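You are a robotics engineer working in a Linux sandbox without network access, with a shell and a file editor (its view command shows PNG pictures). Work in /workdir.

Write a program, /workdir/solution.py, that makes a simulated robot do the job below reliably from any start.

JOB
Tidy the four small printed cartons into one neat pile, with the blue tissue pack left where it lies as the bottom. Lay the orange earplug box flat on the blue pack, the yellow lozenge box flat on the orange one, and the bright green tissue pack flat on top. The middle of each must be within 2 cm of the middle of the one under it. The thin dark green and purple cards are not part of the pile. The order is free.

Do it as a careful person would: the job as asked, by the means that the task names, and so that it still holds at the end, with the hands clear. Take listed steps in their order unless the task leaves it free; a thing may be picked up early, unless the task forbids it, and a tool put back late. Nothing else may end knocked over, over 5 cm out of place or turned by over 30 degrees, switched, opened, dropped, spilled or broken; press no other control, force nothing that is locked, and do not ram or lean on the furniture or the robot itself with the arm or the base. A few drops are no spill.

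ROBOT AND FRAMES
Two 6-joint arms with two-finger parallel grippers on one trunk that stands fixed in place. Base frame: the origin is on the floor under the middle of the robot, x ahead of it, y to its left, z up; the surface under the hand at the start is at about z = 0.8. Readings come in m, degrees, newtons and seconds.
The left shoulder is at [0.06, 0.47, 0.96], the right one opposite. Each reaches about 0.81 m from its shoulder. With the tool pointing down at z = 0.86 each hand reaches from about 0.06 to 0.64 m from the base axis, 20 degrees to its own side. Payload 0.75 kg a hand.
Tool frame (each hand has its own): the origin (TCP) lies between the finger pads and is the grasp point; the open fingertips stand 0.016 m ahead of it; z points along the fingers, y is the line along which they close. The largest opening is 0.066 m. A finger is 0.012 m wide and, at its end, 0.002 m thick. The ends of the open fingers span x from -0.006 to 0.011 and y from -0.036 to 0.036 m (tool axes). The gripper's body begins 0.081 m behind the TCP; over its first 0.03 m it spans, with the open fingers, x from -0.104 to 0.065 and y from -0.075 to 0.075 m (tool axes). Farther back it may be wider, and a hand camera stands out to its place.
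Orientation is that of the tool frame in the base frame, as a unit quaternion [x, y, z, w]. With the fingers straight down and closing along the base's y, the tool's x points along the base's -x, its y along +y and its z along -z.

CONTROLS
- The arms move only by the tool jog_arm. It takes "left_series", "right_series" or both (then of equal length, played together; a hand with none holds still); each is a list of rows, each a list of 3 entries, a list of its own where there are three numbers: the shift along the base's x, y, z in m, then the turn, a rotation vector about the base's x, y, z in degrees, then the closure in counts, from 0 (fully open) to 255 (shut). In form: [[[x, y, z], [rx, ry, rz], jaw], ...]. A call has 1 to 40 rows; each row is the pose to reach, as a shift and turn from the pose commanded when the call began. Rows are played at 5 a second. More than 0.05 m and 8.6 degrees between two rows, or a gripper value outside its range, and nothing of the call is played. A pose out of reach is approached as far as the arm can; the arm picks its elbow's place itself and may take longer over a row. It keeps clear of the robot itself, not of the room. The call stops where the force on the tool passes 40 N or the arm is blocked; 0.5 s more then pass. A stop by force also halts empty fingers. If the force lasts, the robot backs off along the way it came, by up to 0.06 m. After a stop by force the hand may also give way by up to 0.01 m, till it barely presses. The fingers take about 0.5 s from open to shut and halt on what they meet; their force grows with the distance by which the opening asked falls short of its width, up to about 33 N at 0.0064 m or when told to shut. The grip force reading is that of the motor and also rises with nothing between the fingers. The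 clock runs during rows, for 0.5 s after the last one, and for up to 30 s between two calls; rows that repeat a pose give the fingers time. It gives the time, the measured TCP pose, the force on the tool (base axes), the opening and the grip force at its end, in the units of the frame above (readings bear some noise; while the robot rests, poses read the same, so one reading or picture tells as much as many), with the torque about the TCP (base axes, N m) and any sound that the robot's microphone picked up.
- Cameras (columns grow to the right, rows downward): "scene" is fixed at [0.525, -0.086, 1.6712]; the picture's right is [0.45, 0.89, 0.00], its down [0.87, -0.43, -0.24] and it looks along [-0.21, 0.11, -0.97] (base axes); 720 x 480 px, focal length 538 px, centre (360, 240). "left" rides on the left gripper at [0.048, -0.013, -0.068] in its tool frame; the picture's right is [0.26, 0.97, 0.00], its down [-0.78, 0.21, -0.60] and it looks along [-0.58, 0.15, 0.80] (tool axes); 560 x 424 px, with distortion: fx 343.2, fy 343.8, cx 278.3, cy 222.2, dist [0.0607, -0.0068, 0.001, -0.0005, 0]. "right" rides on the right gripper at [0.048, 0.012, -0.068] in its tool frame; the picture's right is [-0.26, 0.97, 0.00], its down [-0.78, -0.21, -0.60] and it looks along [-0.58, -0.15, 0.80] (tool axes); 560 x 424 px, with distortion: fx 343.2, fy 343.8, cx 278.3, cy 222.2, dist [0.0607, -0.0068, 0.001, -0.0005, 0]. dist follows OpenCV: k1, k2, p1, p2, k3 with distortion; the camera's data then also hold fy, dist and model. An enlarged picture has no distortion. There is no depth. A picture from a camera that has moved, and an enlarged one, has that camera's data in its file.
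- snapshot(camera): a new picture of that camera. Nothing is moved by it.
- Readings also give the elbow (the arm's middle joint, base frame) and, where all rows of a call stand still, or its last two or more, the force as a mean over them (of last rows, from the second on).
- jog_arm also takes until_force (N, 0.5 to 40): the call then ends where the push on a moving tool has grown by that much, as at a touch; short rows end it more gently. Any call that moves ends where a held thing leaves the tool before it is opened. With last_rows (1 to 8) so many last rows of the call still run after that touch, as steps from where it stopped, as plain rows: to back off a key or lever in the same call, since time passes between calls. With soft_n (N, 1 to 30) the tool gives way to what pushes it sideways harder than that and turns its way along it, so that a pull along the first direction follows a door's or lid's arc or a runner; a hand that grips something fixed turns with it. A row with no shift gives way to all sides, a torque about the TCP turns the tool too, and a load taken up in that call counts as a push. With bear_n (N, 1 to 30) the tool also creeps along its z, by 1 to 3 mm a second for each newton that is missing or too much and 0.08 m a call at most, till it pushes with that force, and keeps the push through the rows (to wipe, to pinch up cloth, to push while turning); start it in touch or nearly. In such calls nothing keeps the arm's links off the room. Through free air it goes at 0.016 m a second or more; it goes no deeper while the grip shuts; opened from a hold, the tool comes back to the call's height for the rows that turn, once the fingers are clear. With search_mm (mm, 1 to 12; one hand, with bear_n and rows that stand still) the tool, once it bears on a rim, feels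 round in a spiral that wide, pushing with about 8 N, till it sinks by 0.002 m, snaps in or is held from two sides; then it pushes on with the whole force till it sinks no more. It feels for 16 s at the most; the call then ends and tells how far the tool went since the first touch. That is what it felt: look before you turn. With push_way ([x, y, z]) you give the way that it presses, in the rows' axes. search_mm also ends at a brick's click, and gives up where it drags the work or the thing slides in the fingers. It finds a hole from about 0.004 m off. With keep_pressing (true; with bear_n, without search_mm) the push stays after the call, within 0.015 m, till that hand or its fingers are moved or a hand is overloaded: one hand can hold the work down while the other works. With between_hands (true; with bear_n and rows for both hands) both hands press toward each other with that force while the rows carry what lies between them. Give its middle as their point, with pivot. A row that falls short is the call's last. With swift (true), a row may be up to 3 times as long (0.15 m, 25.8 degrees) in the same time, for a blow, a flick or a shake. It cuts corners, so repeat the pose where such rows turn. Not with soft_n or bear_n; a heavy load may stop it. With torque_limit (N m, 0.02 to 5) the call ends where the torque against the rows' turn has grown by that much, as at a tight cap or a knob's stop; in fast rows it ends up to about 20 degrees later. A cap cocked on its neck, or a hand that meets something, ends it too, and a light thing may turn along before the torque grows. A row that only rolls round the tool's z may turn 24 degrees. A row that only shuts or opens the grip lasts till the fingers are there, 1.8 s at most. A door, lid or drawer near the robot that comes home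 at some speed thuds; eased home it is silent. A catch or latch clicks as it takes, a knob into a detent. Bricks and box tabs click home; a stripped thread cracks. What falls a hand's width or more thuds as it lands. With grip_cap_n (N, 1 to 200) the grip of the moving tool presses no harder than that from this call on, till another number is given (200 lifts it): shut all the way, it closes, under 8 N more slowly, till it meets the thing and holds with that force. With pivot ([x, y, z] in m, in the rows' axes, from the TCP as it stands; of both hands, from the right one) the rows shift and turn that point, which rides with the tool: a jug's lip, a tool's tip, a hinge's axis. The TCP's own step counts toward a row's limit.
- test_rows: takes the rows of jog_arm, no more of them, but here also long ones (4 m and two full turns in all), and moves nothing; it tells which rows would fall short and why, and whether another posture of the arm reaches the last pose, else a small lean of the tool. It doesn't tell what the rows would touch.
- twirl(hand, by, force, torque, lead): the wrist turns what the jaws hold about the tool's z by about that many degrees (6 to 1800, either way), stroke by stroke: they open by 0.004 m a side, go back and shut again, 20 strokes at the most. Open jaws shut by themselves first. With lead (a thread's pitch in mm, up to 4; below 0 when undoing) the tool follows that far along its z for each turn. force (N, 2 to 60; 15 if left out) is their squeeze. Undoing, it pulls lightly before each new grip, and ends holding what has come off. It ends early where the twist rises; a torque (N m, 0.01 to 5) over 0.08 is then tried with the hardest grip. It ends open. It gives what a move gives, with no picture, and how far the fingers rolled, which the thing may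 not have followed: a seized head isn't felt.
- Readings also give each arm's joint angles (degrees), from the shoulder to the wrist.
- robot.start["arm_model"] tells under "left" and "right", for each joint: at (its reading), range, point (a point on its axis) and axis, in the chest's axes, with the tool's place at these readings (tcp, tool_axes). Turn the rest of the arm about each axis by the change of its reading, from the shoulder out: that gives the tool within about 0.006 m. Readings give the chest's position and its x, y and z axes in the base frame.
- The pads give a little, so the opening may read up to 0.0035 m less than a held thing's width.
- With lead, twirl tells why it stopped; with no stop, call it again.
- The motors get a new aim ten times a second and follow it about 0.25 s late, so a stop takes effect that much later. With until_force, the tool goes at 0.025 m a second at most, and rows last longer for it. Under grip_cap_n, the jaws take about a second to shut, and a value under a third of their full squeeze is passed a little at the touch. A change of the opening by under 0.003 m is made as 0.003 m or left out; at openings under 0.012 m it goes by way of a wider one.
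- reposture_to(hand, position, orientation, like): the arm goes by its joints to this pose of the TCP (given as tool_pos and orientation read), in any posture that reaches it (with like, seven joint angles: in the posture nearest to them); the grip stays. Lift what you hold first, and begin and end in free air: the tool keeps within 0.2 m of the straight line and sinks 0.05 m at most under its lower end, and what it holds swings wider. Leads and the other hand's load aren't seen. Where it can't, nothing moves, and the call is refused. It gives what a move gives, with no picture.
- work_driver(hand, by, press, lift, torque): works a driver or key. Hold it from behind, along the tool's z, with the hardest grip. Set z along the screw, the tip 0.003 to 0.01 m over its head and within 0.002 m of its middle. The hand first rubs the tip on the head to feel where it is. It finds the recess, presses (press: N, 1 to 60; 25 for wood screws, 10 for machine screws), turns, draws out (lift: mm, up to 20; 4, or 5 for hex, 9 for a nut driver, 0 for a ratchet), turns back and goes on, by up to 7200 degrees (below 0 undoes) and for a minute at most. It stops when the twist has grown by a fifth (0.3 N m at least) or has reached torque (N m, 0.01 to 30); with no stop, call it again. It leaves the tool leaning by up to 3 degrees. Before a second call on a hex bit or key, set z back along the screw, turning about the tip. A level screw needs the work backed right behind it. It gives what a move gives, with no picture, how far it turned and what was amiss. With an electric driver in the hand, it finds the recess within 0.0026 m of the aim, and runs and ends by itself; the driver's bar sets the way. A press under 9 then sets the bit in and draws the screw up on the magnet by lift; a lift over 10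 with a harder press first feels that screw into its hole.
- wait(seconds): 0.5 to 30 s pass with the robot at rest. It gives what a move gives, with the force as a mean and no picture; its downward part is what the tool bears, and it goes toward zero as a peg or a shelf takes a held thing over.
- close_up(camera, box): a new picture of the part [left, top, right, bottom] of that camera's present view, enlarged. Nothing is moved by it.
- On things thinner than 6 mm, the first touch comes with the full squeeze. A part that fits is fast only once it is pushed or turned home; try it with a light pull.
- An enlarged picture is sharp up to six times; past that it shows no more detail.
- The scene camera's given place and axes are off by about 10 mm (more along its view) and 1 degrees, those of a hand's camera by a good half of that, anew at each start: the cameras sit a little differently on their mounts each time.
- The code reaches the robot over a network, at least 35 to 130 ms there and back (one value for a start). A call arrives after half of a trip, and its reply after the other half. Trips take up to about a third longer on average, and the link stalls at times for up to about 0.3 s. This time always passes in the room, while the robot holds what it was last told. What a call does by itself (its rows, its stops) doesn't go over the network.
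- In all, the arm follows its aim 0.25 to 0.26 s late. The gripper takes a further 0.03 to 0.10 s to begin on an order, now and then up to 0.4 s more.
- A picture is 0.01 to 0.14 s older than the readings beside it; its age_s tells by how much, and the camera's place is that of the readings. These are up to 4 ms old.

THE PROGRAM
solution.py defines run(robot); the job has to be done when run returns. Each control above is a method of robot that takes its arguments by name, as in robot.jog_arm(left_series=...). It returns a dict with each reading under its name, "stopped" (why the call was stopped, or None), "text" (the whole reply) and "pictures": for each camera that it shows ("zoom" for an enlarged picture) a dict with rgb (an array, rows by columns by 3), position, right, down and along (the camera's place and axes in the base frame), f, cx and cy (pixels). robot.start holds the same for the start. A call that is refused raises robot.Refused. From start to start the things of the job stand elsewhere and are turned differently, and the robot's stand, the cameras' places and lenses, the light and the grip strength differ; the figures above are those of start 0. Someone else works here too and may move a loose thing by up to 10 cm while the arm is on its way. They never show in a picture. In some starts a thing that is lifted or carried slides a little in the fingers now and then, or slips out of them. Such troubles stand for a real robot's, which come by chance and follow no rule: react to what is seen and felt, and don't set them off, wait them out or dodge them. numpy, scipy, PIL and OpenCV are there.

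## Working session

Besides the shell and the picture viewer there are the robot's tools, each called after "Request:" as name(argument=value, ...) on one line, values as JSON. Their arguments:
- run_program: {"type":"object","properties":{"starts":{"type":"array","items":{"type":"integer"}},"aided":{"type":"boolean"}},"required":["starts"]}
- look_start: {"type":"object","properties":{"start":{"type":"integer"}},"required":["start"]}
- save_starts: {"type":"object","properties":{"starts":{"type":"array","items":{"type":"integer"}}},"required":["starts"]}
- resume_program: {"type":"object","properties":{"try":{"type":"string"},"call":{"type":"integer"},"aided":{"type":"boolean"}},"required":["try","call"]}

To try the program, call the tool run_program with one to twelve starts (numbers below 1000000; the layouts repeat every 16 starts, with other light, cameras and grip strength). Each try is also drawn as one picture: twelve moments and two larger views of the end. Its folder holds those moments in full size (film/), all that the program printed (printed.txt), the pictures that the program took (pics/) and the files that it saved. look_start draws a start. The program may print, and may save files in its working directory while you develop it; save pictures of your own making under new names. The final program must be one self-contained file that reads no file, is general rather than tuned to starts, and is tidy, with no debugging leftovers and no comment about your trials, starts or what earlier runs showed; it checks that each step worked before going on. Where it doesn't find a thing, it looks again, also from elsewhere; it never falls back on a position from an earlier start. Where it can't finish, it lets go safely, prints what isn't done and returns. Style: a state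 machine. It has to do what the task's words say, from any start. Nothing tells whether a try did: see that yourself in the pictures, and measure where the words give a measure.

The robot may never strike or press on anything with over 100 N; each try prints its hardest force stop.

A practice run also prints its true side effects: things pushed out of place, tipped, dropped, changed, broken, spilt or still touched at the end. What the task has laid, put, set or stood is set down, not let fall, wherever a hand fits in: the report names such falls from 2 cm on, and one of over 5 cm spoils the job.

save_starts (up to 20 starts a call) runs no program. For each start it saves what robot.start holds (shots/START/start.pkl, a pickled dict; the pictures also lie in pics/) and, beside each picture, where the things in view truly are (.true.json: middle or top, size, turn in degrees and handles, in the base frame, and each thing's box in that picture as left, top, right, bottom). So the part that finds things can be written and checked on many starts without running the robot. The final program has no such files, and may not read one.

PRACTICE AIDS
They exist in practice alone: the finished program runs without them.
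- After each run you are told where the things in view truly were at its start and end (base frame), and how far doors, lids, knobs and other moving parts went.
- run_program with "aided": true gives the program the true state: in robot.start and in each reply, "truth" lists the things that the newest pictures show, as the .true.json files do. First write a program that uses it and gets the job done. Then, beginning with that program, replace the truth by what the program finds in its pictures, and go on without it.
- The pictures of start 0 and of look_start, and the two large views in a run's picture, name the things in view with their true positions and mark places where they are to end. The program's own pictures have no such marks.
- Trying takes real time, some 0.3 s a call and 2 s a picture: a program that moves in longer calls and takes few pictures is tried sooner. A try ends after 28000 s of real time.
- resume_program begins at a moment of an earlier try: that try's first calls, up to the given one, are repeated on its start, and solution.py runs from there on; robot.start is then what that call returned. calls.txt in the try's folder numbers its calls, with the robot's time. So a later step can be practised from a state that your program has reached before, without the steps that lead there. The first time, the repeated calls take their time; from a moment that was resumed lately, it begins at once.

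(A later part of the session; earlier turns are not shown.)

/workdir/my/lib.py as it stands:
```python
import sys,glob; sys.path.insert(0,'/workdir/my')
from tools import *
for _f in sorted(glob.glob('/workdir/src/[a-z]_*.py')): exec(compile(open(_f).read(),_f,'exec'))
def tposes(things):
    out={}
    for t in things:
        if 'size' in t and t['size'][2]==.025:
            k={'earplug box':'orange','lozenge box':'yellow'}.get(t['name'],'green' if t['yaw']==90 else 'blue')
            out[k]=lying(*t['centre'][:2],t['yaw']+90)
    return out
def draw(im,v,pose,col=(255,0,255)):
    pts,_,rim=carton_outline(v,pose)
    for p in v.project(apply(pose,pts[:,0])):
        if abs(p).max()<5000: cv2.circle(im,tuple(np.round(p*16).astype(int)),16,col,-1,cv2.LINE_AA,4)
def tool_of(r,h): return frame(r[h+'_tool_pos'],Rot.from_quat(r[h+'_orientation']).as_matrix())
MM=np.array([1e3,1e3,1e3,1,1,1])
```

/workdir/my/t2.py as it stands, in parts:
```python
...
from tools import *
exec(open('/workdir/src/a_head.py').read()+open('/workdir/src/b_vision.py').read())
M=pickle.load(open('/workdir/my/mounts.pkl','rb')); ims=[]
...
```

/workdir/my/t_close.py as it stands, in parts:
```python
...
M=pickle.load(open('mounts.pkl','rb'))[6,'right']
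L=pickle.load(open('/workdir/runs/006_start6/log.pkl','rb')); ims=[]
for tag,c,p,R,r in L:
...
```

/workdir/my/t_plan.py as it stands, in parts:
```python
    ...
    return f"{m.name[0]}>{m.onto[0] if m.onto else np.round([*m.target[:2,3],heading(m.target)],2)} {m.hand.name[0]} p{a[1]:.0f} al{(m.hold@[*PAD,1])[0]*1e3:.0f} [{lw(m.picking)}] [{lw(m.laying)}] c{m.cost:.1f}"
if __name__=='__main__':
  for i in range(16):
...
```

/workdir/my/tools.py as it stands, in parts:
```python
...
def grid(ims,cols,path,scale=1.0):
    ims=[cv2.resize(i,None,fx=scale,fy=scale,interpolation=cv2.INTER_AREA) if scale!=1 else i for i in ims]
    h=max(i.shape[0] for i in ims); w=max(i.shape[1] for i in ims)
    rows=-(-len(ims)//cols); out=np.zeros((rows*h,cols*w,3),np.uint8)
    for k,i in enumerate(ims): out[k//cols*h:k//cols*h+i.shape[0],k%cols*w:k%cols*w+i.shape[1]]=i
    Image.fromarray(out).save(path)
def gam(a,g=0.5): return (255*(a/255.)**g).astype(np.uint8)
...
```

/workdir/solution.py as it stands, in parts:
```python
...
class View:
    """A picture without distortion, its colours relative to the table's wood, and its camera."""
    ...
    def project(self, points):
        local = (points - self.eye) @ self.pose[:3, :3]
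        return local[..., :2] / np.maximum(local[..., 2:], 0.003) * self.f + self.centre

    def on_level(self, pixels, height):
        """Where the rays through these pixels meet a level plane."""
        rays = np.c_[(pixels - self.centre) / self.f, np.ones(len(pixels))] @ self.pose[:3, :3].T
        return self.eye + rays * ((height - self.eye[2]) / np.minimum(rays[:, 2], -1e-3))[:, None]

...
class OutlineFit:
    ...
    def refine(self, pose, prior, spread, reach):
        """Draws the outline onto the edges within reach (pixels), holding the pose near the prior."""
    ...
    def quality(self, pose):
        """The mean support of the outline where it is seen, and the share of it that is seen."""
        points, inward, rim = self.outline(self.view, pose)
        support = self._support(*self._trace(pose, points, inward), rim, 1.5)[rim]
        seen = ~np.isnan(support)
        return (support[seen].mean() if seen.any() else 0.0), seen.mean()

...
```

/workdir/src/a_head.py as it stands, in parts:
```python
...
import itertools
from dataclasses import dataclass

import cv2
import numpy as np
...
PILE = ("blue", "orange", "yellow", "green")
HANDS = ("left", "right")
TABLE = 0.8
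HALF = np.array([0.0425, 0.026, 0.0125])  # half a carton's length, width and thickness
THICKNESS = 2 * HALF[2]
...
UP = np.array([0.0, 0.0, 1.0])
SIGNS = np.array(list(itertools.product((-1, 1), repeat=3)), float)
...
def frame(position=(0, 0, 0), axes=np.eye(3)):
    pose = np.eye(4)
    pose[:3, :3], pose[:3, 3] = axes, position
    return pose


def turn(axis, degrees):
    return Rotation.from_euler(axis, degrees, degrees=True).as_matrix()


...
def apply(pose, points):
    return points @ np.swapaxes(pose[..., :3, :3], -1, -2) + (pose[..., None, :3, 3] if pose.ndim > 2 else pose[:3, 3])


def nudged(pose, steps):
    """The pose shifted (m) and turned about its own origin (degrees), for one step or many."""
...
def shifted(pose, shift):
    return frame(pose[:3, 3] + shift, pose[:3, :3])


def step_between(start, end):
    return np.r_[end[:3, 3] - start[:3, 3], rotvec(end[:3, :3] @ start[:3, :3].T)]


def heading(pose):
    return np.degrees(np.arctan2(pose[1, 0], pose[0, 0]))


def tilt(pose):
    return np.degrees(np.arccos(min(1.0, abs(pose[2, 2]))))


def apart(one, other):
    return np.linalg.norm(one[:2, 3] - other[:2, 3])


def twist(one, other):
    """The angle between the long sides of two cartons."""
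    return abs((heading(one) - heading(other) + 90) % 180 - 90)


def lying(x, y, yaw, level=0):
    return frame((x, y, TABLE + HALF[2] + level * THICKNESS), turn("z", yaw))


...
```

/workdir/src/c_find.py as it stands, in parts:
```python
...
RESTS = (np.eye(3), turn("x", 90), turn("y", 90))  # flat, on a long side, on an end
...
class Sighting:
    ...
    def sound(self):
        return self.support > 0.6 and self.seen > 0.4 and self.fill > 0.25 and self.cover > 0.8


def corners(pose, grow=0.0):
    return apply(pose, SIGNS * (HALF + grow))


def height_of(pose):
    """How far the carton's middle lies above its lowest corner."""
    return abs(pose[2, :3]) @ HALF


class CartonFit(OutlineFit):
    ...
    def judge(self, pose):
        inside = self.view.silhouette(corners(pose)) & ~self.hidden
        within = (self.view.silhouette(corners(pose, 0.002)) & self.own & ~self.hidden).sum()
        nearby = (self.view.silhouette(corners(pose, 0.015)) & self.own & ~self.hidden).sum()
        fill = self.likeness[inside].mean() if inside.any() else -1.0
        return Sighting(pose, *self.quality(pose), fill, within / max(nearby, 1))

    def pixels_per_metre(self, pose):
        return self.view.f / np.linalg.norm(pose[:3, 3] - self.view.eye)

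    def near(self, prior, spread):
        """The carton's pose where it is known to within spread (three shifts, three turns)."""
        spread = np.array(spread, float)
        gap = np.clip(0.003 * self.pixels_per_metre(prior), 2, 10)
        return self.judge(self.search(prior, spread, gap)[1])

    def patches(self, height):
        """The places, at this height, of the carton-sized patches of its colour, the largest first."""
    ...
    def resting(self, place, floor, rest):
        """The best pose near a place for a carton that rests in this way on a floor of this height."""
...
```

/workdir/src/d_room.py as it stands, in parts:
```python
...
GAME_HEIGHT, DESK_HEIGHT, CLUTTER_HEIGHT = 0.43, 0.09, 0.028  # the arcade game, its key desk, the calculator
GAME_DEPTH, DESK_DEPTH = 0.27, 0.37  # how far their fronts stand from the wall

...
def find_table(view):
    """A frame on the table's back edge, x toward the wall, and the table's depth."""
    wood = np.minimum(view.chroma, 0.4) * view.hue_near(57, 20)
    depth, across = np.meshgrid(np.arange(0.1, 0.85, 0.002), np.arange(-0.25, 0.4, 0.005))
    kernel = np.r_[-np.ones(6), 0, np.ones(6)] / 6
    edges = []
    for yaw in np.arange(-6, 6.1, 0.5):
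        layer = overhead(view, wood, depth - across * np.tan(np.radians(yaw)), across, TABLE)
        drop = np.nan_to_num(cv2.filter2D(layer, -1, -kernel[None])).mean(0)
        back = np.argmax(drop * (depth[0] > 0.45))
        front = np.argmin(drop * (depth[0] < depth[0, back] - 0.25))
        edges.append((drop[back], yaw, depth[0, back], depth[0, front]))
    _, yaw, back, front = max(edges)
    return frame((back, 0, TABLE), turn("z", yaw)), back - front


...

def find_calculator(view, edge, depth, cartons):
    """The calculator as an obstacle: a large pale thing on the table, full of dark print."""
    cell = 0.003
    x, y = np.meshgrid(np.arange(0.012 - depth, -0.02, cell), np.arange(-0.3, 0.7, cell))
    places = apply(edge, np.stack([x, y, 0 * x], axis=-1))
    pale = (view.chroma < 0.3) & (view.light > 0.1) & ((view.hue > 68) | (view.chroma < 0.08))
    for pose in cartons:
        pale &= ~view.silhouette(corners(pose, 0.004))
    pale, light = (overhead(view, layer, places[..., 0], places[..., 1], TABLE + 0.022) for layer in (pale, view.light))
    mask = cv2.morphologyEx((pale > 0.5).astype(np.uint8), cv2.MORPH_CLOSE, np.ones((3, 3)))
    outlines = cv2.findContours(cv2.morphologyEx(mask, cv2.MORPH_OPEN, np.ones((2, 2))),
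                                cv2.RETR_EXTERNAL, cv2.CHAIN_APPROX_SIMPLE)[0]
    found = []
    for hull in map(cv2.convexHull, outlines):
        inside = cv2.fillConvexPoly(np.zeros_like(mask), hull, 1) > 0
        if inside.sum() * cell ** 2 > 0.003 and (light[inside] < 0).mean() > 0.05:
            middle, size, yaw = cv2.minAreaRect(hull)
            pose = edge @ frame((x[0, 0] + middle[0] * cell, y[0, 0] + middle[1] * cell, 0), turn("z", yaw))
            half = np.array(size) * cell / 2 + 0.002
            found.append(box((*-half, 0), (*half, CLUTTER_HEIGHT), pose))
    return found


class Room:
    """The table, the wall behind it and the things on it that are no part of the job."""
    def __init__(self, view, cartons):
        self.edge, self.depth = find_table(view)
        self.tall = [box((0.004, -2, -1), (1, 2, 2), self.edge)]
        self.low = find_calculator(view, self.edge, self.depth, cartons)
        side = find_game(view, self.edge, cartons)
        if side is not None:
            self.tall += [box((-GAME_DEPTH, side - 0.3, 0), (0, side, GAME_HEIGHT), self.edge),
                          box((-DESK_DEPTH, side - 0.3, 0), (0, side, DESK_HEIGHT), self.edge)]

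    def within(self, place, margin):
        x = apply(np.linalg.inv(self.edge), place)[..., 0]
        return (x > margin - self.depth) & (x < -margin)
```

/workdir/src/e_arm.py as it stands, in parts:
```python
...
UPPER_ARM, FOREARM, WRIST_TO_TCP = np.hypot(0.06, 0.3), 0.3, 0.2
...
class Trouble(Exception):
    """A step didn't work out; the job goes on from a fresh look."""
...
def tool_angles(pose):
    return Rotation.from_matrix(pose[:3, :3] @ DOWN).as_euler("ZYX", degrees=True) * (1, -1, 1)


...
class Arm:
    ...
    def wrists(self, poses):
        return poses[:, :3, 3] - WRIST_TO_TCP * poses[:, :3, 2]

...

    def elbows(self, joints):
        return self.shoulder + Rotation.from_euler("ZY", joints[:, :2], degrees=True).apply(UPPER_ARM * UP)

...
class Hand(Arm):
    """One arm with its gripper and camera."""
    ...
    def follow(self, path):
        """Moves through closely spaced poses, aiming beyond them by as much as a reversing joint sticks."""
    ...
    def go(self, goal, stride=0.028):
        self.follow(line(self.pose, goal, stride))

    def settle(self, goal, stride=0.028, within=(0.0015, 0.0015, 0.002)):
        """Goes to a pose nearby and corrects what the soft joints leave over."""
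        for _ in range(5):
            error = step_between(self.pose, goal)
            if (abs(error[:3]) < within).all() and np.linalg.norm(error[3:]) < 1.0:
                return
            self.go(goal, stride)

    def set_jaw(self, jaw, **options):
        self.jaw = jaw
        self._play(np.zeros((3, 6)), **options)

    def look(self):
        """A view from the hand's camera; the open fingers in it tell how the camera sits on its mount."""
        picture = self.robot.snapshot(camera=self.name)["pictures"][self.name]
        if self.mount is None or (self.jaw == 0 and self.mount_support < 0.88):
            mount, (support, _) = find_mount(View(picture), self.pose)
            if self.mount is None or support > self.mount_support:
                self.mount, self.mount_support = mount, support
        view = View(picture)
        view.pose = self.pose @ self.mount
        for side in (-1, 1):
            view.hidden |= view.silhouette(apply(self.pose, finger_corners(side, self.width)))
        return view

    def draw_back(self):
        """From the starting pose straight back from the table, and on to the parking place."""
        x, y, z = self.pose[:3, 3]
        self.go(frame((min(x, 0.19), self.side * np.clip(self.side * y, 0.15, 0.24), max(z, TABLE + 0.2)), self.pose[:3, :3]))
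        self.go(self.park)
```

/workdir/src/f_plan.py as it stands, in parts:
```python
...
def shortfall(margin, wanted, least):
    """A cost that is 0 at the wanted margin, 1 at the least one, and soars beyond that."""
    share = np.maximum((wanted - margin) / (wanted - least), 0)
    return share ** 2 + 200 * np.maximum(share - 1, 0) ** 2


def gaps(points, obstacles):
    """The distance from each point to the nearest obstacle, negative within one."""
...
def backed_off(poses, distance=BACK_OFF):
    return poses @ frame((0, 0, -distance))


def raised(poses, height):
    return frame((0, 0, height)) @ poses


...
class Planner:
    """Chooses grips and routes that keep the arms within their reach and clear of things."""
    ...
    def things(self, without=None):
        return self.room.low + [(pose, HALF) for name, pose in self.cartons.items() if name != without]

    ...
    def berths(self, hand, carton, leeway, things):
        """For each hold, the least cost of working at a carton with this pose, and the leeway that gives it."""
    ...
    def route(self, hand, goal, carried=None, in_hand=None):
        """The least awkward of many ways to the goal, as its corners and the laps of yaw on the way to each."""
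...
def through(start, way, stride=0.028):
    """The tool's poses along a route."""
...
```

```bash
cd /workdir; python - <<'E'
p='/workdir/src/c_find.py'; s=open(p).read()
s=s.replace("return self.support > 0.6 and self.seen > 0.4 and self.fill > 0.25 and self.cover > 0.8","return self.support > 0.5 and self.seen > 0.35 and self.fill > -0.1 and self.cover > 0.8")
s=s.replace("        return Sighting(pose, *self.quality(pose), fill, within / max(nearby, 1))","        trifle = (0.012 * self.pixels_per_metre(pose)) ** 2\n        return Sighting(pose, *self.quality(pose), fill, (within + trifle) / (nearby + trifle))")
open(p,'w').write(s)
p='/workdir/src/d_room.py'; s=open(p).read()
s=s.replace('''"""A frame on the table's back edge, x toward the wall, and the table's depth."""''','''"""A frame on the table's back edge, x toward the wall."""''')
s=s.replace('''        front = np.argmin(drop * (depth[0] < depth[0, back] - 0.25))
        edges.append((drop[back], yaw, depth[0, back], depth[0, front]))
    _, yaw, back, front = max(edges)
    return frame((back, 0, TABLE), turn("z", yaw)), back - front''','''        edges.append((drop[back], yaw, depth[0, back]))
    _, yaw, back = max(edges)
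    return frame((back, 0, TABLE), turn("z", yaw))''')
s=s.replace("def find_calculator(view, edge, depth, cartons):","def find_calculator(view, edge, cartons):").replace("np.arange(0.012 - depth, -0.02, cell)","np.arange(0.012 - TABLE_DEPTH, -0.02, cell)")
s=s.replace("self.edge, self.depth = find_table(view)","self.edge = find_table(view)").replace("find_calculator(view, self.edge, self.depth, cartons)","find_calculator(view, self.edge, cartons)").replace("margin - self.depth","margin - TABLE_DEPTH")
s=s.replace("GAME_DEPTH, DESK_DEPTH = 0.27, 0.37  # how far their fronts stand from the wall","TABLE_DEPTH, GAME_DEPTH, DESK_DEPTH = 0.42, 0.27, 0.37  # how far their fronts stand from the wall")
open(p,'w').write(s)
E
cat > src/d_scene.py <<'E'


# ---------------------------------------------------------------- the fixed camera

def level_of(pose):
    """How many cartons lie beneath this one."""
    return int(round((pose[2, 3] - height_of(pose) - TABLE) / THICKNESS))


def along_ray(view, pose, height):
    """The pose moved along the line of sight to this height."""
    return frame(view.on_level(view.project(pose[:3, 3])[None], height)[0], pose[:3, :3])


class SceneCamera:
    def __init__(self, robot):
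        self.robot = robot
        self.correction = np.zeros(3)  # from the camera's given place to its true one

    def _view(self, picture):
        view = View(picture)
        view.pose = shifted(view.pose, self.correction)
        return view

    def wide(self):
        return self._view(self.robot.snapshot(camera="scene")["pictures"]["scene"])

    def close(self, wide, place):
        size = np.array(wide.hidden.shape[::-1])
        half = np.array([1.5, 1.0]) * 0.085 * wide.f / np.linalg.norm(place - wide.eye)
        middle = np.clip(wide.project(place), half, size - half)
        box_ = np.r_[middle - half, middle + half].round().astype(int).tolist()
        return self._view(self.robot.close_up(camera="scene", box=box_)["pictures"]["zoom"])

    def find(self, wide, name, covered, avoid=None):
        """The best sighting of a carton anywhere on the table but near the place to avoid, or None."""
        fit = CartonFit(wide, name, covered)
        places = [place for place in fit.patches(TABLE + THICKNESS) if 0.1 < place[0] < 0.8 and abs(place[1]) < 0.65
                  and (avoid is None or np.linalg.norm(place[:2] - along_ray(wide, avoid, place[2])[:2, 3]) > 0.065)]
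        rough = sorted((fit.resting(place, TABLE, RESTS[0]) for place in places[:4]), key=lambda sighting: -sighting.merit)
        for sighting in rough[:2]:
            view = self.close(wide, sighting.pose[:3, 3])
            fit = CartonFit(view, name, covered)
            guesses = [along_ray(view, sighting.pose, TABLE + HALF[2] + level * THICKNESS) for level in range(len(PILE))]
            spread = np.array([0.01, 0.01, 0.01, 0.5, 0.5, 5])
            best = max((fit.judge(fit.refine(guess, guess, spread, 8)) for guess in guesses), key=lambda s: s.merit)
            if best.sound:
                return best
        return None

    def buried(self, wide, name, covered, upper, earlier):
        """The pose of a carton that lies under another one."""
        fit = CartonFit(self.close(wide, upper[:3, 3]), name, covered)
        guesses = [raised(upper, -THICKNESS)]
        if earlier is not None and apart(earlier, upper) < 0.03:
            guesses.insert(0, frame((*earlier[:2, 3], upper[2, 3] - THICKNESS), earlier[:3, :3]))
        for guess in guesses:
            if fit.judge(guess).cover > 0.8:
                return guess
        return fit.near(guesses[0], (0.018, 0.018, 0.001, 0.1, 0.1, 20)).pose

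    def survey(self, earlier):
        """A wide view, and the poses of the cartons that it shows or that bear others."""
        wide, found, upper = self.wide(), {}, None
        for name in reversed(PILE):
            covered = [corners(pose) for pose in found.values()]
            sighting = self.find(wide, name, covered, upper)
            if sighting:
                found[name] = sighting.pose
                if earlier and level_of(sighting.pose) > 0:
                    upper = sighting.pose
            elif upper is not None:
                found[name] = self.buried(wide, name, covered, upper, earlier.get(name))
                upper = found[name] if level_of(found[name]) > 0 else None
        return wide, found
E
cat > src/g_job.py <<'E'


# ---------------------------------------------------------------- the job

GRIP_FORCE = 8.0
CENTRED = 0.012  # a carton that lies farther off the middle of the one under it is laid again
MAX_TROUBLES, MAX_MOVES = 14, 24
ROUGH = (0.008, 0.008, 0.006, 4, 4, 4)  # how well a carton's pose is known at a hand's first look, and at later ones
FINE = (0.003, 0.003, 0.003, 2, 2, 2)


class State(Enum):
    START = auto()
    PARK = auto()
    SURVEY = auto()
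    SEARCH = auto()
    ALIGN = auto()
    PLAN = auto()
    SIGHT_BASE = auto()
    APPROACH = auto()
    GRASP = auto()
    CARRY = auto()
    SET_DOWN = auto()
    RELEASE = auto()
    RECOVER = auto()
    GIVE_UP = auto()
    END = auto()


def lies_on(upper, lower):
    return apart(upper, lower) < CENTRED and level_of(upper) == level_of(lower) + 1 and tilt(upper) < 6


def levelled(pose):
    """A carton that lies about flat, laid exactly flat on its level."""
    return lying(*pose[:2, 3], heading(pose), max(level_of(pose), 0)) if tilt(pose) < 6 else pose


def hover(pose, distance=BACK_OFF):
    return raised(backed_off(pose, distance), 0.012)


class Job:
    def __init__(self, robot):
        self.hands = [Hand(robot, name) for name in HANDS]
        self.scene = SceneCamera(robot)
        self.room, self.aligned = None, False
        self.cartons = {}  # poses by colour, as the scene camera last showed them
        self.move = None
        self.source = self.target = None  # the moved carton's poses at either end, as its hand's camera showed them
        self.in_hand = None  # its pose in the tool frame while it is held
        self.troubles = self.moves = 0

    def run(self):
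        state = State.START
        while state is not State.END:
            try:
                state = getattr(self, state.name.lower())()
            except (Trouble, self.scene.robot.Refused) as trouble:
                print(f"{state.name}: {trouble}")
                self.troubles += 1
                if state is State.GIVE_UP:
                    return
                state = State.RECOVER if self.troubles < MAX_TROUBLES else State.GIVE_UP

    # ---- states

    def start(self):
        for hand in self.hands:
            hand.draw_back()
        return State.SURVEY

    def park(self):
        for hand in self.hands:
            if apart(hand.pose, hand.park) > 0.04:
                self._travel(hand, hand.park)
        return State.SURVEY

    def survey(self):
        wide, found = self.scene.survey(self.cartons)
        if not self.cartons and found:
            rise = np.median([pose[2, 3] for pose in found.values()]) - TABLE - HALF[2]
            self.scene.correction[2] -= rise
            wide.pose, found = raised(wide.pose, -rise), {name: raised(pose, -rise) for name, pose in found.items()}
        self.cartons = {name: levelled(pose) for name, pose in found.items()}
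        self.room = Room(wide, list(self.cartons.values()))
        if len(self.cartons) < len(PILE):
            return State.SEARCH
        return State.PLAN if self.aligned else State.ALIGN

    def search(self):
        raise Trouble("a carton is not in sight")

    def align(self):
        """Looks at the most open carton from close by, to learn how far the scene camera's places are off."""
        planner, options = Planner(self.room, self.cartons), []
        for (name, pose), hand in itertools.product(self.cartons.items(), self.hands):
            costs, leeway = planner.berths(hand, pose, EXACT, planner.things(name))
            k = (costs + HOLD_COSTS).argmin()
            cost = costs[k] + HOLD_COSTS[k] + shortfall(gaps(pose[None, :3, 3], self.room.tall)[0], 0.2, 0.1)
            options.append((cost, name, hand, pose @ leeway[k] @ HOLDS[k]))
        _, name, hand, grip = min(options, key=lambda option: option[0])
        self._travel(hand, hover(grip, 0.07))
        seen = self._sight(hand, name, self.cartons[name], ROUGH, 0.06)
        tip = hand.pose[:3, 3]
        upright = Rotation.align_vectors(UP, seen[:3, 2] * np.sign(seen[2, 2]))[0]
        offset = (tip + upright.apply(seen[:3, 3] - tip) - self.cartons[name][:3, 3]) * (1, 1, 0)
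        self.scene.correction += offset
        self.cartons = {name: shifted(pose, offset) for name, pose in self.cartons.items()}
        self.room.shift(offset)
        self.aligned = True
        return State.PARK

    def plan(self):
        todo = self._todo()
        if not todo:
            print("The pile is complete.")
            return State.END
        name, onto = todo[0], PILE[PILE.index(todo[0]) - 1]
        burdens = [other for other in todo for under in (name, onto)
                   if self.cartons[other][2, 3] > self.cartons[under][2, 3] + 0.005
                   and gaps(apply(self.cartons[other], SIGNS * HALF * 0.6), [(self.cartons[under], HALF + (0, 0, 1))]).min() < 0]
        if burdens:
            name, onto = max(burdens, key=lambda other: self.cartons[other][2, 3]), None
        self.move, self.moves = Planner(self.room, self.cartons).move(self.hands, name, onto), self.moves + 1
        if self.move is None or self.move.cost > HOPELESS or self.moves > MAX_MOVES:
            print(f"There is no good way to move the {name} carton.")
            return State.GIVE_UP
        self.target = self.move.target
        return State.SIGHT_BASE if self.move.onto else State.APPROACH

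    def sight_base(self):
        """Measures the top of the pile with the empty hand, from the posture in which it will lay the carton."""
        move, base = self.move, self.cartons[self.move.onto]
        self._travel(move.hand, hover(base @ move.laying @ move.hold))
        base = self._sight(move.hand, move.onto, base, ROUGH, 0.025)
        move.hand.settle(move.hand.within_reach(hover(base @ move.laying @ move.hold, 0.04)))
        self.target = self._sight(move.hand, move.onto, base, FINE, 0.008) @ frame(THICKNESS * UP)
        return State.APPROACH

    def approach(self):
        move, hand, pose = self.move, self.move.hand, self.cartons[self.move.name]
        grip = move.picking @ move.hold
        self._travel(hand, hover(pose @ grip))
        pose = self._sight(hand, move.name, pose, ROUGH, 0.025)
        for distance in (0.045, 0.025, 0.0):
            hand.settle(hand.within_reach(backed_off(pose @ grip, distance)), 0.012)
            pose = self._sight(hand, move.name, pose, FINE, 0.008)
        hand.settle(hand.within_reach(pose @ grip), 0.012, (0.003, 0.003, 0.003))
        self.source = pose
        return State.GRASP

    def grasp(self):
        hand = self.move.hand
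        hand.set_jaw(255, grip_cap_n=GRIP_FORCE)
        self.in_hand = np.linalg.inv(self.move.hold)
        self._check_hold()
        hand.go(hand.within_reach(raised(hand.pose, LIFT)), 0.01)
        self._measure_hold()
        return State.CARRY

    def carry(self):
        move = self.move
        goal = self.target @ move.laying @ np.linalg.inv(self.in_hand)
        self._travel(move.hand, move.hand.within_reach(raised(goal, LIFT)))
        self._measure_hold()
        return State.SET_DOWN

    def set_down(self):
        self._lower(self.target @ self.move.laying, 0.007 if self.move.onto else 0.018)
        return State.RELEASE

    def release(self):
        move, hand = self.move, self.move.hand
        laid = hand.pose @ self.in_hand
        self._let_go(hand)
        self.cartons[move.name] = levelled(move.target @ move.laying)
        laid = self._sight(hand, move.name, laid, ROUGH, 0.03)
        print(f"The {move.name} carton lies on {'the ' + move.onto + ' one' if move.onto else 'the table'}, "
              f"{1000 * apart(laid, self.target):.0f} mm from its place.")
        return State.PARK

    def recover(self):
        for hand in self.hands:
            if self.in_hand is not None and hand is self.move.hand and self._holds():
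                back = self.source @ self.move.picking
                self._travel(hand, hand.within_reach(raised(back @ np.linalg.inv(self.in_hand), LIFT)))
                self._lower(back, 0.018)
            if hand.jaw or hand.pose[2, 3] < TABLE + 0.13:
                self._let_go(hand)
        return State.PARK if self.room else State.START

    def give_up(self):
        print("Not done: " + ", ".join(f"the {name} carton isn't on the pile" for name in self._todo()) + ".")
        self.recover()
        return State.END

    # ---- steps that the states share

    def _todo(self):
        """The cartons that are not yet piled, the lowest first."""
        for count, (lower, upper) in enumerate(zip(PILE, PILE[1:]), 1):
            if not (lower in self.cartons and upper in self.cartons and lies_on(self.cartons[upper], self.cartons[lower])):
                return PILE[count:]
        return ()

    def _travel(self, hand, goal):
        carried = self.move.name if self.in_hand is not None and hand is self.move.hand else None
        way = Planner(self.room, self.cartons).route(hand, goal, carried, self.in_hand)
        hand.follow(through(hand.pose, way, 0.018 if carried else 0.028))
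        hand.settle(goal, within=(0.004, 0.004, 0.004))

    def _sight(self, hand, name, expected, spread, tolerance):
        """A carton's pose as the hand's camera shows it, if it still lies about where it is expected."""
        fit = CartonFit(hand.look(), name)
        sighting = fit.near(expected, spread)
        if not sighting.sound:
            guesses = [frame((*place[:2], expected[2, 3]), expected[:3, :3]) for place in fit.patches(expected[2, 3] + HALF[2])]
            sighting = max([sighting] + [fit.near(guess, (0.014, 0.014, 0.006, 4, 4, 6)) for guess in guesses[:2]],
                           key=lambda option: option.merit)
        if not sighting.sound or apart(sighting.pose, expected) > tolerance or twist(sighting.pose, expected) > 15:
            raise Trouble(f"the {name} carton isn't seen where it lay")
        return sighting.pose

    def _holds(self):
        return abs(self.move.hand.width - 2 * HALF[1]) < 0.006

    def _check_hold(self):
        if not self._holds():
            raise Trouble(f"the {self.move.name} carton isn't between the fingers")

    def _measure_hold(self):
        """Looks how the carton sits between the fingers."""
        hand = self.move.hand
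        self._check_hold()
        view = hand.look()
        view.pose = hand.mount
        sighting = CartonFit(view, self.move.name).near(self.in_hand, (0.005, 0.002, 0.004, 1.5, 6, 1.5))
        if not sighting.sound:
            raise Trouble(f"the {self.move.name} carton doesn't sit well in the hand")
        self.in_hand = sighting.pose

    def _lower(self, place, depth):
        """Lowers the held carton till it rests; that has to be within depth of this pose."""
        hand = self.move.hand
        hand.settle(hand.within_reach(raised(place @ np.linalg.inv(self.in_hand), depth + 0.004)), 0.008)
        self._measure_hold()
        goal, lag = hand.within_reach(place @ np.linalg.inv(self.in_hand)), 0.0
        while True:
            gap = hand.pose[2, 3] - goal[2, 3]
            if lag > (0.004 if gap < depth else 0.012):
                break
            if gap < -depth:
                raise Trouble(f"nothing bears the {self.move.name} carton")
            hand.go(raised(goal, gap - 0.002))
            self._check_hold()
            lag = max(0.0, lag + 0.0016 - (goal[2, 3] + gap - hand.pose[2, 3]))
        if gap > depth:
            raise Trouble(f"something is in the way of the {self.move.name} carton")

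    def _let_go(self, hand):
        self.in_hand = None
        hand.set_jaw(0)
        hand.go(backed_off(hand.pose), 0.01)
        hand.go(hand.within_reach(raised(hand.pose, 0.012)))


def run(robot):
    Job(robot).run()
E
python - <<'E'
p='/workdir/src/a_head.py'; s=open(p).read()
s=s.replace("from dataclasses import dataclass\n","from dataclasses import dataclass\nfrom enum import Enum, auto\n")
open(p,'w').write(s)
p='/workdir/src/d_room.py'; s=open(p).read()
s=s.replace('''    def within(self''','''    def shift(self, offset):
        self.edge = shifted(self.edge, offset)
        self.tall, self.low = ([(shifted(pose, offset), half) for pose, half in group] for group in (self.tall, self.low))

    def within(self''')
open(p,'w').write(s)
p='/workdir/src/e_arm.py'; s=open(p).read()
s=s.replace('''    def elbows(self''','''    def within_reach(self, pose):
        """The pose, leaned toward the shoulder by as much as it takes to reach it."""
        axis = np.cross(pose[:3, 2], pose[:3, 3] - self.shoulder)
        poses = nudged(pose, np.arange(0, 12.1, 0.5)[:, None] * np.r_[0, 0, 0, axis / np.linalg.norm(axis)])
        reached = np.linalg.norm(self.wrists(poses) - self.shoulder, axis=1) < UPPER_ARM + FOREARM - 0.007
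        return poses[reached.argmax() if reached.any() else -1]

    def elbows(self''')
open(p,'w').write(s)
E
cat > my/dev.py <<'E'


# ---------------- development harness (not part of the final program)
import pickle, time, traceback
LOG=[]; NOW={}
def _rec(kind,**k): LOG.append(dict(kind=kind,t=NOW.get('t'),n=NOW.get('n'),state=NOW.get('state'),**k))
class _Spy:
    def __init__(s,robot): s._r=robot; s.start=robot.start; s.Refused=robot.Refused; NOW['n']=0
    def __getattr__(s,name):
        f=getattr(s._r,name)
        def call(**k):
            NOW['n']+=1; r=f(**k); NOW['t']=r.get('t',NOW.get('t'))
            if 'truth' in r: NOW['truth']=r['truth']
            _rec('call',name=name,args=k,reply={a:b for a,b in r.items() if a not in('pictures','text','truth')},
                 truth=[t for t in r.get('truth',[]) if t.get('size',[0,0,0])[2]==.025 or 'pack' in t['name'] or 'box' in t['name']],
                 pics={c:dict(p,rgb=cv2.imencode('.png',p['rgb'])[1]) for c,p in r.get('pictures',{}).items()})
            return r
        return call
def _wrap(cls,name,after):
    f=getattr(cls,name)
    def g(self,*a,**k):
        out=f(self,*a,**k); after(self,out,*a,**k); return out
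    setattr(cls,name,g)
def _sv(s): return None if s is None else dict(pose=s.pose,support=s.support,seen=s.seen,fill=s.fill,cover=s.cover)
_wrap(CartonFit,'near',lambda s,out,prior,spread:_rec('near',prior=prior,spread=spread,cam=s.view.pose,**_sv(out)))
_wrap(SceneCamera,'find',lambda s,out,wide,name,*a,**k:_rec('find',name=name,s=_sv(out),corr=s.correction.copy()))
_wrap(Hand,'look',lambda s,out:_rec('look',hand=s.name,tool=s.pose,mount=s.mount,ms=s.mount_support,width=s.width))
_wrap(Hand,'follow',lambda s,out,path:_rec('follow',hand=s.name,goal=path[-1],pose=s.pose,force=s.force,rows=len(path)))
def _state(name):
    f=getattr(Job,name)
    def g(self):
        NOW['state']=name
        try: return f(self)
        finally:
            m=self.move
            _rec('state',cartons=dict(self.cartons),in_hand=self.in_hand,source=self.source,target=self.target,corr=self.scene.correction.copy(),
                 room=self.room and dict(self.room.__dict__),move=m and dict(m.__dict__,hand=m.hand.name))
    setattr(Job,name,g)
for _s in State:
    if _s is not State.END: _state(_s.name.lower())
#HOOK
def run(robot):
    try: Job(_Spy(robot)).run()
    finally: pickle.dump(LOG,open('log.pkl','wb'))
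E
cat > my/build.sh <<'E'
#!/bin/bash
# build.sh [dev [extra.py]]
cd /workdir; cat src/[a-z]_*.py > solution.py
if [ "$1" = dev ]; then cat my/dev.py >> solution.py; [ -n "$2" ] && cat my/$2 >> solution.py; fi
python -c "import ast;ast.parse(open('/workdir/solution.py').read())"; wc -l solution.py
E
chmod +x my/build.sh; my/build.sh dev
```

```text
1195 solution.py
```

Request:
run_program(starts=[6], aided=true)

```text
start 6: the program ran to its end; ended at 443 s after 389 calls; force stops 0; side effects: none; picture: runs/008_start6/film.png
truly, at the start (base frame, m): earplug box middle [0.398, -0.145, 0.812], turned 90.0 degrees; tissue pack middle [0.39, 0.0, 0.812], turned 29.0 degrees; lozenge box middle [0.464, 0.121, 0.812], turned 90.0 degrees; tissue pack middle [0.265, -0.103, 0.812], turned 90.0 degrees; calculator minus key middle [0.323, 0.279, 0.824], slid to -0.0 (shut 0.0, open 0.002); calculator times key middle [0.355, 0.279, 0.824], slid to -0.0 (shut 0.0, open 0.002); calculator plus key middle [0.291, 0.279, 0.824], slid to -0.0 (shut 0.0, open 0.002); calculator divide key middle [0.387, 0.279, 0.824], slid to -0.0 (shut 0.0, open 0.002); calculator three key middle [0.323, 0.313, 0.824], slid to -0.0 (shut 0.0, open 0.002); calculator six key middle [0.355, 0.313, 0.824], slid to -0.0 (shut 0.0, open 0.002); calculator equals key middle [0.291, 0.313, 0.824], slid to -0.0 (shut 0.0, open 0.002); calculator nine key middle [0.387, 0.313, 0.824], slid to -0.0 (shut 0.0, open 0.002); calculator middle [0.37, 0.33, 0.811], turned -90.0 degrees; calculator two key middle [0.323, 0.347, 0.824], slid to -0.0 (shut 0.0, open 0.002); calculator five key middle [0.355, 0.347, 0.824], slid to -0.0 (shut 0.0, open 0.002); calculator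 zero key middle [0.291, 0.347, 0.824], slid to -0.0 (shut 0.0, open 0.002)
truly, at the end (base frame, m): earplug box middle [0.398, -0.145, 0.812], turned 90.0 degrees; tissue pack middle [0.39, 0.0, 0.812], turned 29.0 degrees; lozenge box middle [0.464, 0.121, 0.812], turned 90.0 degrees; tissue pack middle [0.265, -0.103, 0.812], turned 90.0 degrees; arcade game left button middle [0.335, -0.37, 0.882], slid to -0.0 (shut 0.0, open 0.003); arcade game right button middle [0.335, -0.415, 0.882], slid to -0.0 (shut 0.0, open 0.003); calculator plus key middle [0.291, 0.279, 0.824], slid to -0.0 (shut 0.0, open 0.002); calculator equals key middle [0.291, 0.313, 0.824], slid to -0.0 (shut 0.0, open 0.002); calculator zero key middle [0.291, 0.347, 0.824], slid to -0.0 (shut 0.0, open 0.002); calculator clear key middle [0.291, 0.381, 0.824], slid to -0.0 (shut 0.0, open 0.002); calculator minus key middle [0.323, 0.279, 0.824], slid to -0.0 (shut 0.0, open 0.002); arcade game start button middle [0.335, -0.49, 0.882], slid to -0.0 (shut 0.0, open 0.003); calculator three key middle [0.323, 0.313, 0.824], slid to -0.0 (shut 0.0, open 0.002); calculator two key middle [0.323, 0.347, 0.824], slid to -0.0 (shut 0.0, open 0.002); calculator one key middle [0.323, 0.381, 0.824], slid to -0.0 (shut 0.0, open 0.002); arcade game middle [0.425, -0.47, 1.013], turned -90.0 degrees
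truly, parts that move: calculator minus key slides from 0 (shut) to 2 (open) mm: -0 at the start, -0 to -0 on the way, -0 at the end; calculator times key slides from 0 (shut) to 2 (open) mm: -0 at the start, -0 to -0 on the way, -0 at the end; calculator plus key slides from 0 (shut) to 2 (open) mm: -0 at the start, -0 to -0 on the way, -0 at the end; calculator divide key slides from 0 (shut) to 2 (open) mm: -0 at the start, -0 to -0 on the way, -0 at the end; calculator three key slides from 0 (shut) to 2 (open) mm: -0 at the start, -0 to -0 on the way, -0 at the end; calculator six key slides from 0 (shut) to 2 (open) mm: -0 at the start, -0 to -0 on the way, -0 at the end; calculator equals key slides from 0 (shut) to 2 (open) mm: -0 at the start, -0 to -0 on the way, -0 at the end; calculator nine key slides from 0 (shut) to 2 (open) mm: -0 at the start, -0 to -0 on the way, -0 at the end
APPROACH: the orange carton isn't seen where it lay
APPROACH: the orange carton isn't seen where it lay
APPROACH: the orange carton isn't seen where it lay
APPROACH: the orange carton isn't seen where it lay
APPROACH: the orange carton isn't seen where it lay
APPROACH: the orange carton isn't seen where it lay
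APPROACH: the orange carton isn't seen where it lay
APPROACH: the orange carton isn't seen where it lay
APPROACH: the orange carton isn't seen where it lay
APPROACH: the orange carton isn't seen where it lay
APPROACH: the orange carton isn't seen where it lay
APPROACH: the orange carton isn't seen where it lay
APPROACH: the orange carton isn't seen where it lay
APPROACH: the orange carton isn't seen where it lay
Not done: the orange carton isn't on the pile, the yellow carton isn't on the pile, the green carton isn't on the pile.
```

```bash
cd /workdir/my; cat > an.py <<'E'
from lib import *
import sys
def load(run):
    d=sorted(glob.glob(f'/workdir/runs/*{run}'))[-1] if not run.startswith('/') else run
    return pickle.load(open(d+'/log.pkl','rb'))
def pic(e):
    p=list(e['pics'].values())[0]; return dict(p,rgb=cv2.imdecode(p['rgb'],1))
def f6(v): return '['+' '.join('%.1f'%x for x in v*MM)+']'
def pz(p): return '(%.3f %.3f %.3f h%.0f t%.1f)'%(*p[:3,3],heading(p),tilt(p))
def dump(L,lo=0,hi=10**9,kinds=('near','find','follow','state','look')):
    for e in L:
        if not lo<=e['n']<=hi or e['kind'] not in kinds: continue
        h=f"{e['n']:3d} {e['state'][:6]:6s} "
        k=e['kind']
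        if k=='near': print(h,'near d',f6(step_between(e['prior'],e['pose'])),'sup %.2f seen %.2f fill %.2f cov %.2f'%(e['support'],e['seen'],e['fill'],e['cover']))
        if k=='find': print(h,'find',e['name'],e['s'] and pz(e['s']['pose'])+' sup %.2f seen %.2f fill %.2f cov %.2f'%tuple(e['s'][x] for x in('support','seen','fill','cover')))
        if k=='follow': print(h,'move',e['hand'][0],e['rows'],'err',f6(step_between(e['goal'],e['pose'])),'z %.4f'%e['pose'][2,3],'F',e['force'])
        if k=='look': print(h,'look',e['hand'][0],'ms %.2f'%e['ms'],pz(e['tool']))
        if k=='state' and e['state'] in('plan','align'): 
            m=e['move']; print(h,'corr',e['corr'].round(3),m and (m['name'],m['onto'],m['hand'],'p%.0f'%tool_angles(m['hold'])[1],'c%.1f'%m['cost']))
def overlays(L,ns,path='a.png',cols=3,scale=.8):
    ims=[]
    for n in ns:
        c=[e for e in L if e['n']==n and e['kind']=='call'][0]
        v=View(pic(c)); im=gam(v.rgb.clip(0,255),.8).copy()
        for e in L:
            if e['n']==n and e['kind']=='near': v.pose=e['cam']; draw(im,v,e['prior'],(0,255,255)); draw(im,v,e['pose'])
            if e['n']==n and e['kind']=='find' and e['s']: v.pose=shifted(View(pic(c)).pose,e['corr']); draw(im,v,e['s']['pose'])
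        cv2.putText(im,f"{n} {c['state']}",(5,20),0,.6,(255,255,255),2); ims.append(im)
    grid(ims,cols,path,scale)
if __name__=='__main__':
    L=load(sys.argv[1]); a=sys.argv[2:]
    if a and a[0]=='pic': overlays(L,[int(x) for x in a[1:]])
    else: dump(L,*[int(x) for x in a[:2]],**({'kinds':a[2].split(',')} if len(a)>2 else {}))
E
python an.py start6 0 50
```

```text
  1 start   move l 6 err [1.0 0.0 3.0 0.2 -0.3 -0.0] z 1.0030 F [  6.2 -12.5   4. ]
  2 start   move l 18 err [-0.7 0.8 5.8 1.1 1.6 0.5] z 0.9558 F [-2.  -9.9  2.8]
  3 start   move r 5 err [0.2 0.4 0.6 -0.2 -0.1 0.1] z 1.0952 F [ 5.1 13.9  8.7]
  4 start   move r 18 err [-1.2 -2.2 6.5 -0.9 1.5 -0.5] z 0.9565 F [-0.7  6.6  4. ]
  6 survey  find green (0.259 -0.105 0.779 h179 t0.6) sup 0.90 seen 1.00 fill 0.32 cov 1.00
  7 survey  find yellow (0.467 0.120 0.804 h-1 t0.3) sup 1.03 seen 1.00 fill 0.76 cov 1.00
  8 survey  find orange (0.396 -0.145 0.804 h179 t0.2) sup 0.98 seen 1.00 fill 0.67 cov 1.00
  9 survey  find blue (0.391 -0.000 0.806 h118 t0.0) sup 1.08 seen 1.00 fill 0.70 cov 1.00
 10 align   move r 19 err [-2.2 -3.7 -7.8 -1.6 -0.0 0.5] z 0.8955 F [ -4.8 -13.   -0.9]
 11 align   move r 1 err [0.4 -0.7 -5.7 -0.7 0.1 -0.3] z 0.8976 F [-1.  -1.3 -7.3]
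 12 align   move r 1 err [1.0 1.6 2.0 0.4 -0.1 0.1] z 0.9053 F [-0.7  1.4 -8.4]
 13 align   look r ms 0.87 (0.245 -0.103 0.905 h179 t15.1)
 13 align   near d [4.6 6.7 -5.3 0.4 -0.1 -0.0] sup 1.04 seen 0.73 fill 0.69 cov 1.00
 13 align   corr [0.004 0.006 0.008] None
 14 park    move r 19 err [3.3 1.6 12.6 -1.4 2.3 -1.2] z 0.9626 F [-2.  12.1  1. ]
 15 park    move r 1 err [-0.4 -1.2 1.1 -0.2 0.3 0.5] z 0.9511 F [0.4 1.5 7.6]
 17 survey  find green (0.263 -0.099 0.785 h179 t0.5) sup 0.89 seen 1.00 fill 0.33 cov 1.00
 18 survey  find yellow (0.471 0.127 0.812 h179 t0.3) sup 1.03 seen 1.00 fill 0.81 cov 1.00
 19 survey  find orange (0.401 -0.139 0.812 h179 t0.2) sup 0.99 seen 1.00 fill 0.68 cov 1.00
 20 survey  find blue (0.395 0.006 0.814 h118 t0.0) sup 1.08 seen 1.00 fill 0.70 cov 1.00
 20 plan    corr [0.004 0.006 0.008] ('orange', 'blue', 'right', 'p40', 'c6.1')
 21 sight_  move r 26 err [-1.7 -2.7 -11.3 -0.9 0.7 -0.1] z 0.8656 F [ -9.7 -27.7  -0.5]
 22 sight_  move r 1 err [1.3 0.5 -0.5 -0.4 -0.1 -0.1] z 0.8764 F [ -6.1 -18.5  -3.6]
 23 sight_  look r ms 0.87 (0.366 0.021 0.876 h144 t40.5)
 23 sight_  near d [-5.6 -3.9 -6.8 0.7 -0.7 0.2] sup 1.09 seen 0.68 fill 0.24 cov 1.00
 24 sight_  move r 1 err [-0.8 -0.8 -7.0 -0.8 0.4 -0.4] z 0.8553 F [ 9.4 30.4 -4. ]
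 25 sight_  move r 1 err [0.0 -0.2 -1.8 0.1 0.1 0.2] z 0.8605 F [ 9.6 30.2 -4.1]
 26 sight_  look r ms 0.89 (0.364 0.012 0.861 h143 t40.5)
 26 sight_  near d [0.2 0.1 1.2 0.1 0.0 -0.1] sup 1.07 seen 0.71 fill 0.23 cov 1.00
 27 approa  move r 8 err [1.4 2.0 13.4 1.2 1.6 0.1] z 0.8883 F [ 6.5 14.3 -3.6]
 28 approa  move r 1 err [1.4 -0.1 7.2 1.1 -0.5 -0.4] z 0.8821 F [1.3 2.1 5.5]
 29 approa  move r 1 err [-1.9 -0.6 -5.0 -0.5 0.2 0.3] z 0.8699 F [ -3.5 -10.4   2.4]
 30 approa  move r 1 err [-0.2 -0.3 -2.9 -0.7 0.1 0.1] z 0.8720 F [-2.5 -5.2 -5.7]
 31 approa  look r ms 0.89 (0.367 -0.139 0.872 h180 t39.9)
 31 approa  near d [-3.1 -0.9 -4.6 1.1 -0.5 0.2] sup 0.86 seen 0.73 fill 0.64 cov 1.00
 32 approa  move r 2 err [-0.2 0.2 3.2 0.4 -0.2 -0.2] z 0.8574 F [0.4 4.1 5.5]
 33 approa  move r 1 err [-0.1 -1.5 -0.8 -0.1 -0.1 -0.0] z 0.8534 F [-5.  -6.   5.6]
 34 approa  move r 1 err [0.8 1.1 0.3 0.1 0.1 0.2] z 0.8545 F [ -5.6 -10.6   2.3]
 35 approa  look r ms 0.89 (0.368 -0.140 0.855 h178 t40.4)
 35 approa  near d [0.9 -0.3 -0.2 0.1 0.1 0.1] sup 0.76 seen 0.93 fill 0.52 cov 1.00
 36 approa  move r 2 err [-0.9 -0.4 1.1 -0.1 0.0 -0.1] z 0.8399 F [ -7.7 -11.3   5. ]
 37 approa  look r ms 0.89 (0.380 -0.141 0.840 h178 t40.4)
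 37 approa  near d [-0.4 -0.2 0.7 0.2 0.4 -0.1] sup 0.68 seen 0.96 fill 0.35 cov 1.00
 38 approa  move r 3 err [-0.0 0.3 -1.2 0.1 -0.0 -0.1] z 0.8193 F [ -7.1 -10.4   5.5]
 39 approa  look r ms 0.89 (0.397 -0.141 0.819 h178 t40.0)
 39 approa  near d [0.2 -1.1 3.9 -0.8 2.6 -1.3] sup 0.43 seen 0.89 fill 0.71 cov 0.87
 39 approa  near d [-14.6 -6.4 -7.4 1.8 2.2 6.2] sup 0.55 seen 0.46 fill -0.09 cov 0.68
 41 recove  move r 5 err [1.1 -0.4 -2.1 -0.4 0.1 -0.2] z 0.8555 F [ 7.9 13.1 -8. ]
 42 recove  move r 1 err [-2.2 0.1 -1.8 -0.1 0.1 0.7] z 0.8657 F [ 0.  -1.3 -9.8]
 43 park    move r 21 err [5.5 5.0 15.2 -0.6 1.3 -2.1] z 0.9652 F [0.6 0.  6.3]
 44 park    move r 1 err [0.3 -0.8 -2.1 -0.1 -0.2 -0.0] z 0.9479 F [0.8 0.8 6.7]
 46 survey  find green (0.263 -0.099 0.786 h179 t0.5) sup 0.89 seen 1.00 fill 0.33 cov 1.00
 47 survey  find yellow (0.471 0.127 0.812 h-1 t0.3) sup 1.03 seen 1.00 fill 0.81 cov 1.00
 48 survey  find orange (0.401 -0.139 0.812 h179 t0.2) sup 0.99 seen 1.00 fill 0.68 cov 1.00
 49 survey  find blue (0.395 0.006 0.814 h118 t0.0) sup 1.08 seen 1.00 fill 0.70 cov 1.00
 49 plan    corr [0.004 0.006 0.008] ('orange', 'blue', 'right', 'p40', 'c6.1')
 50 sight_  move r 26 err [-1.6 -3.1 -5.8 -0.8 0.6 0.4] z 0.8711 F [ -9.6 -26.5  -0.6]
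```

```bash
cd /workdir/my; python an.py start6 pic 6 13 23 31 37 39
```

```text
(no output)
```

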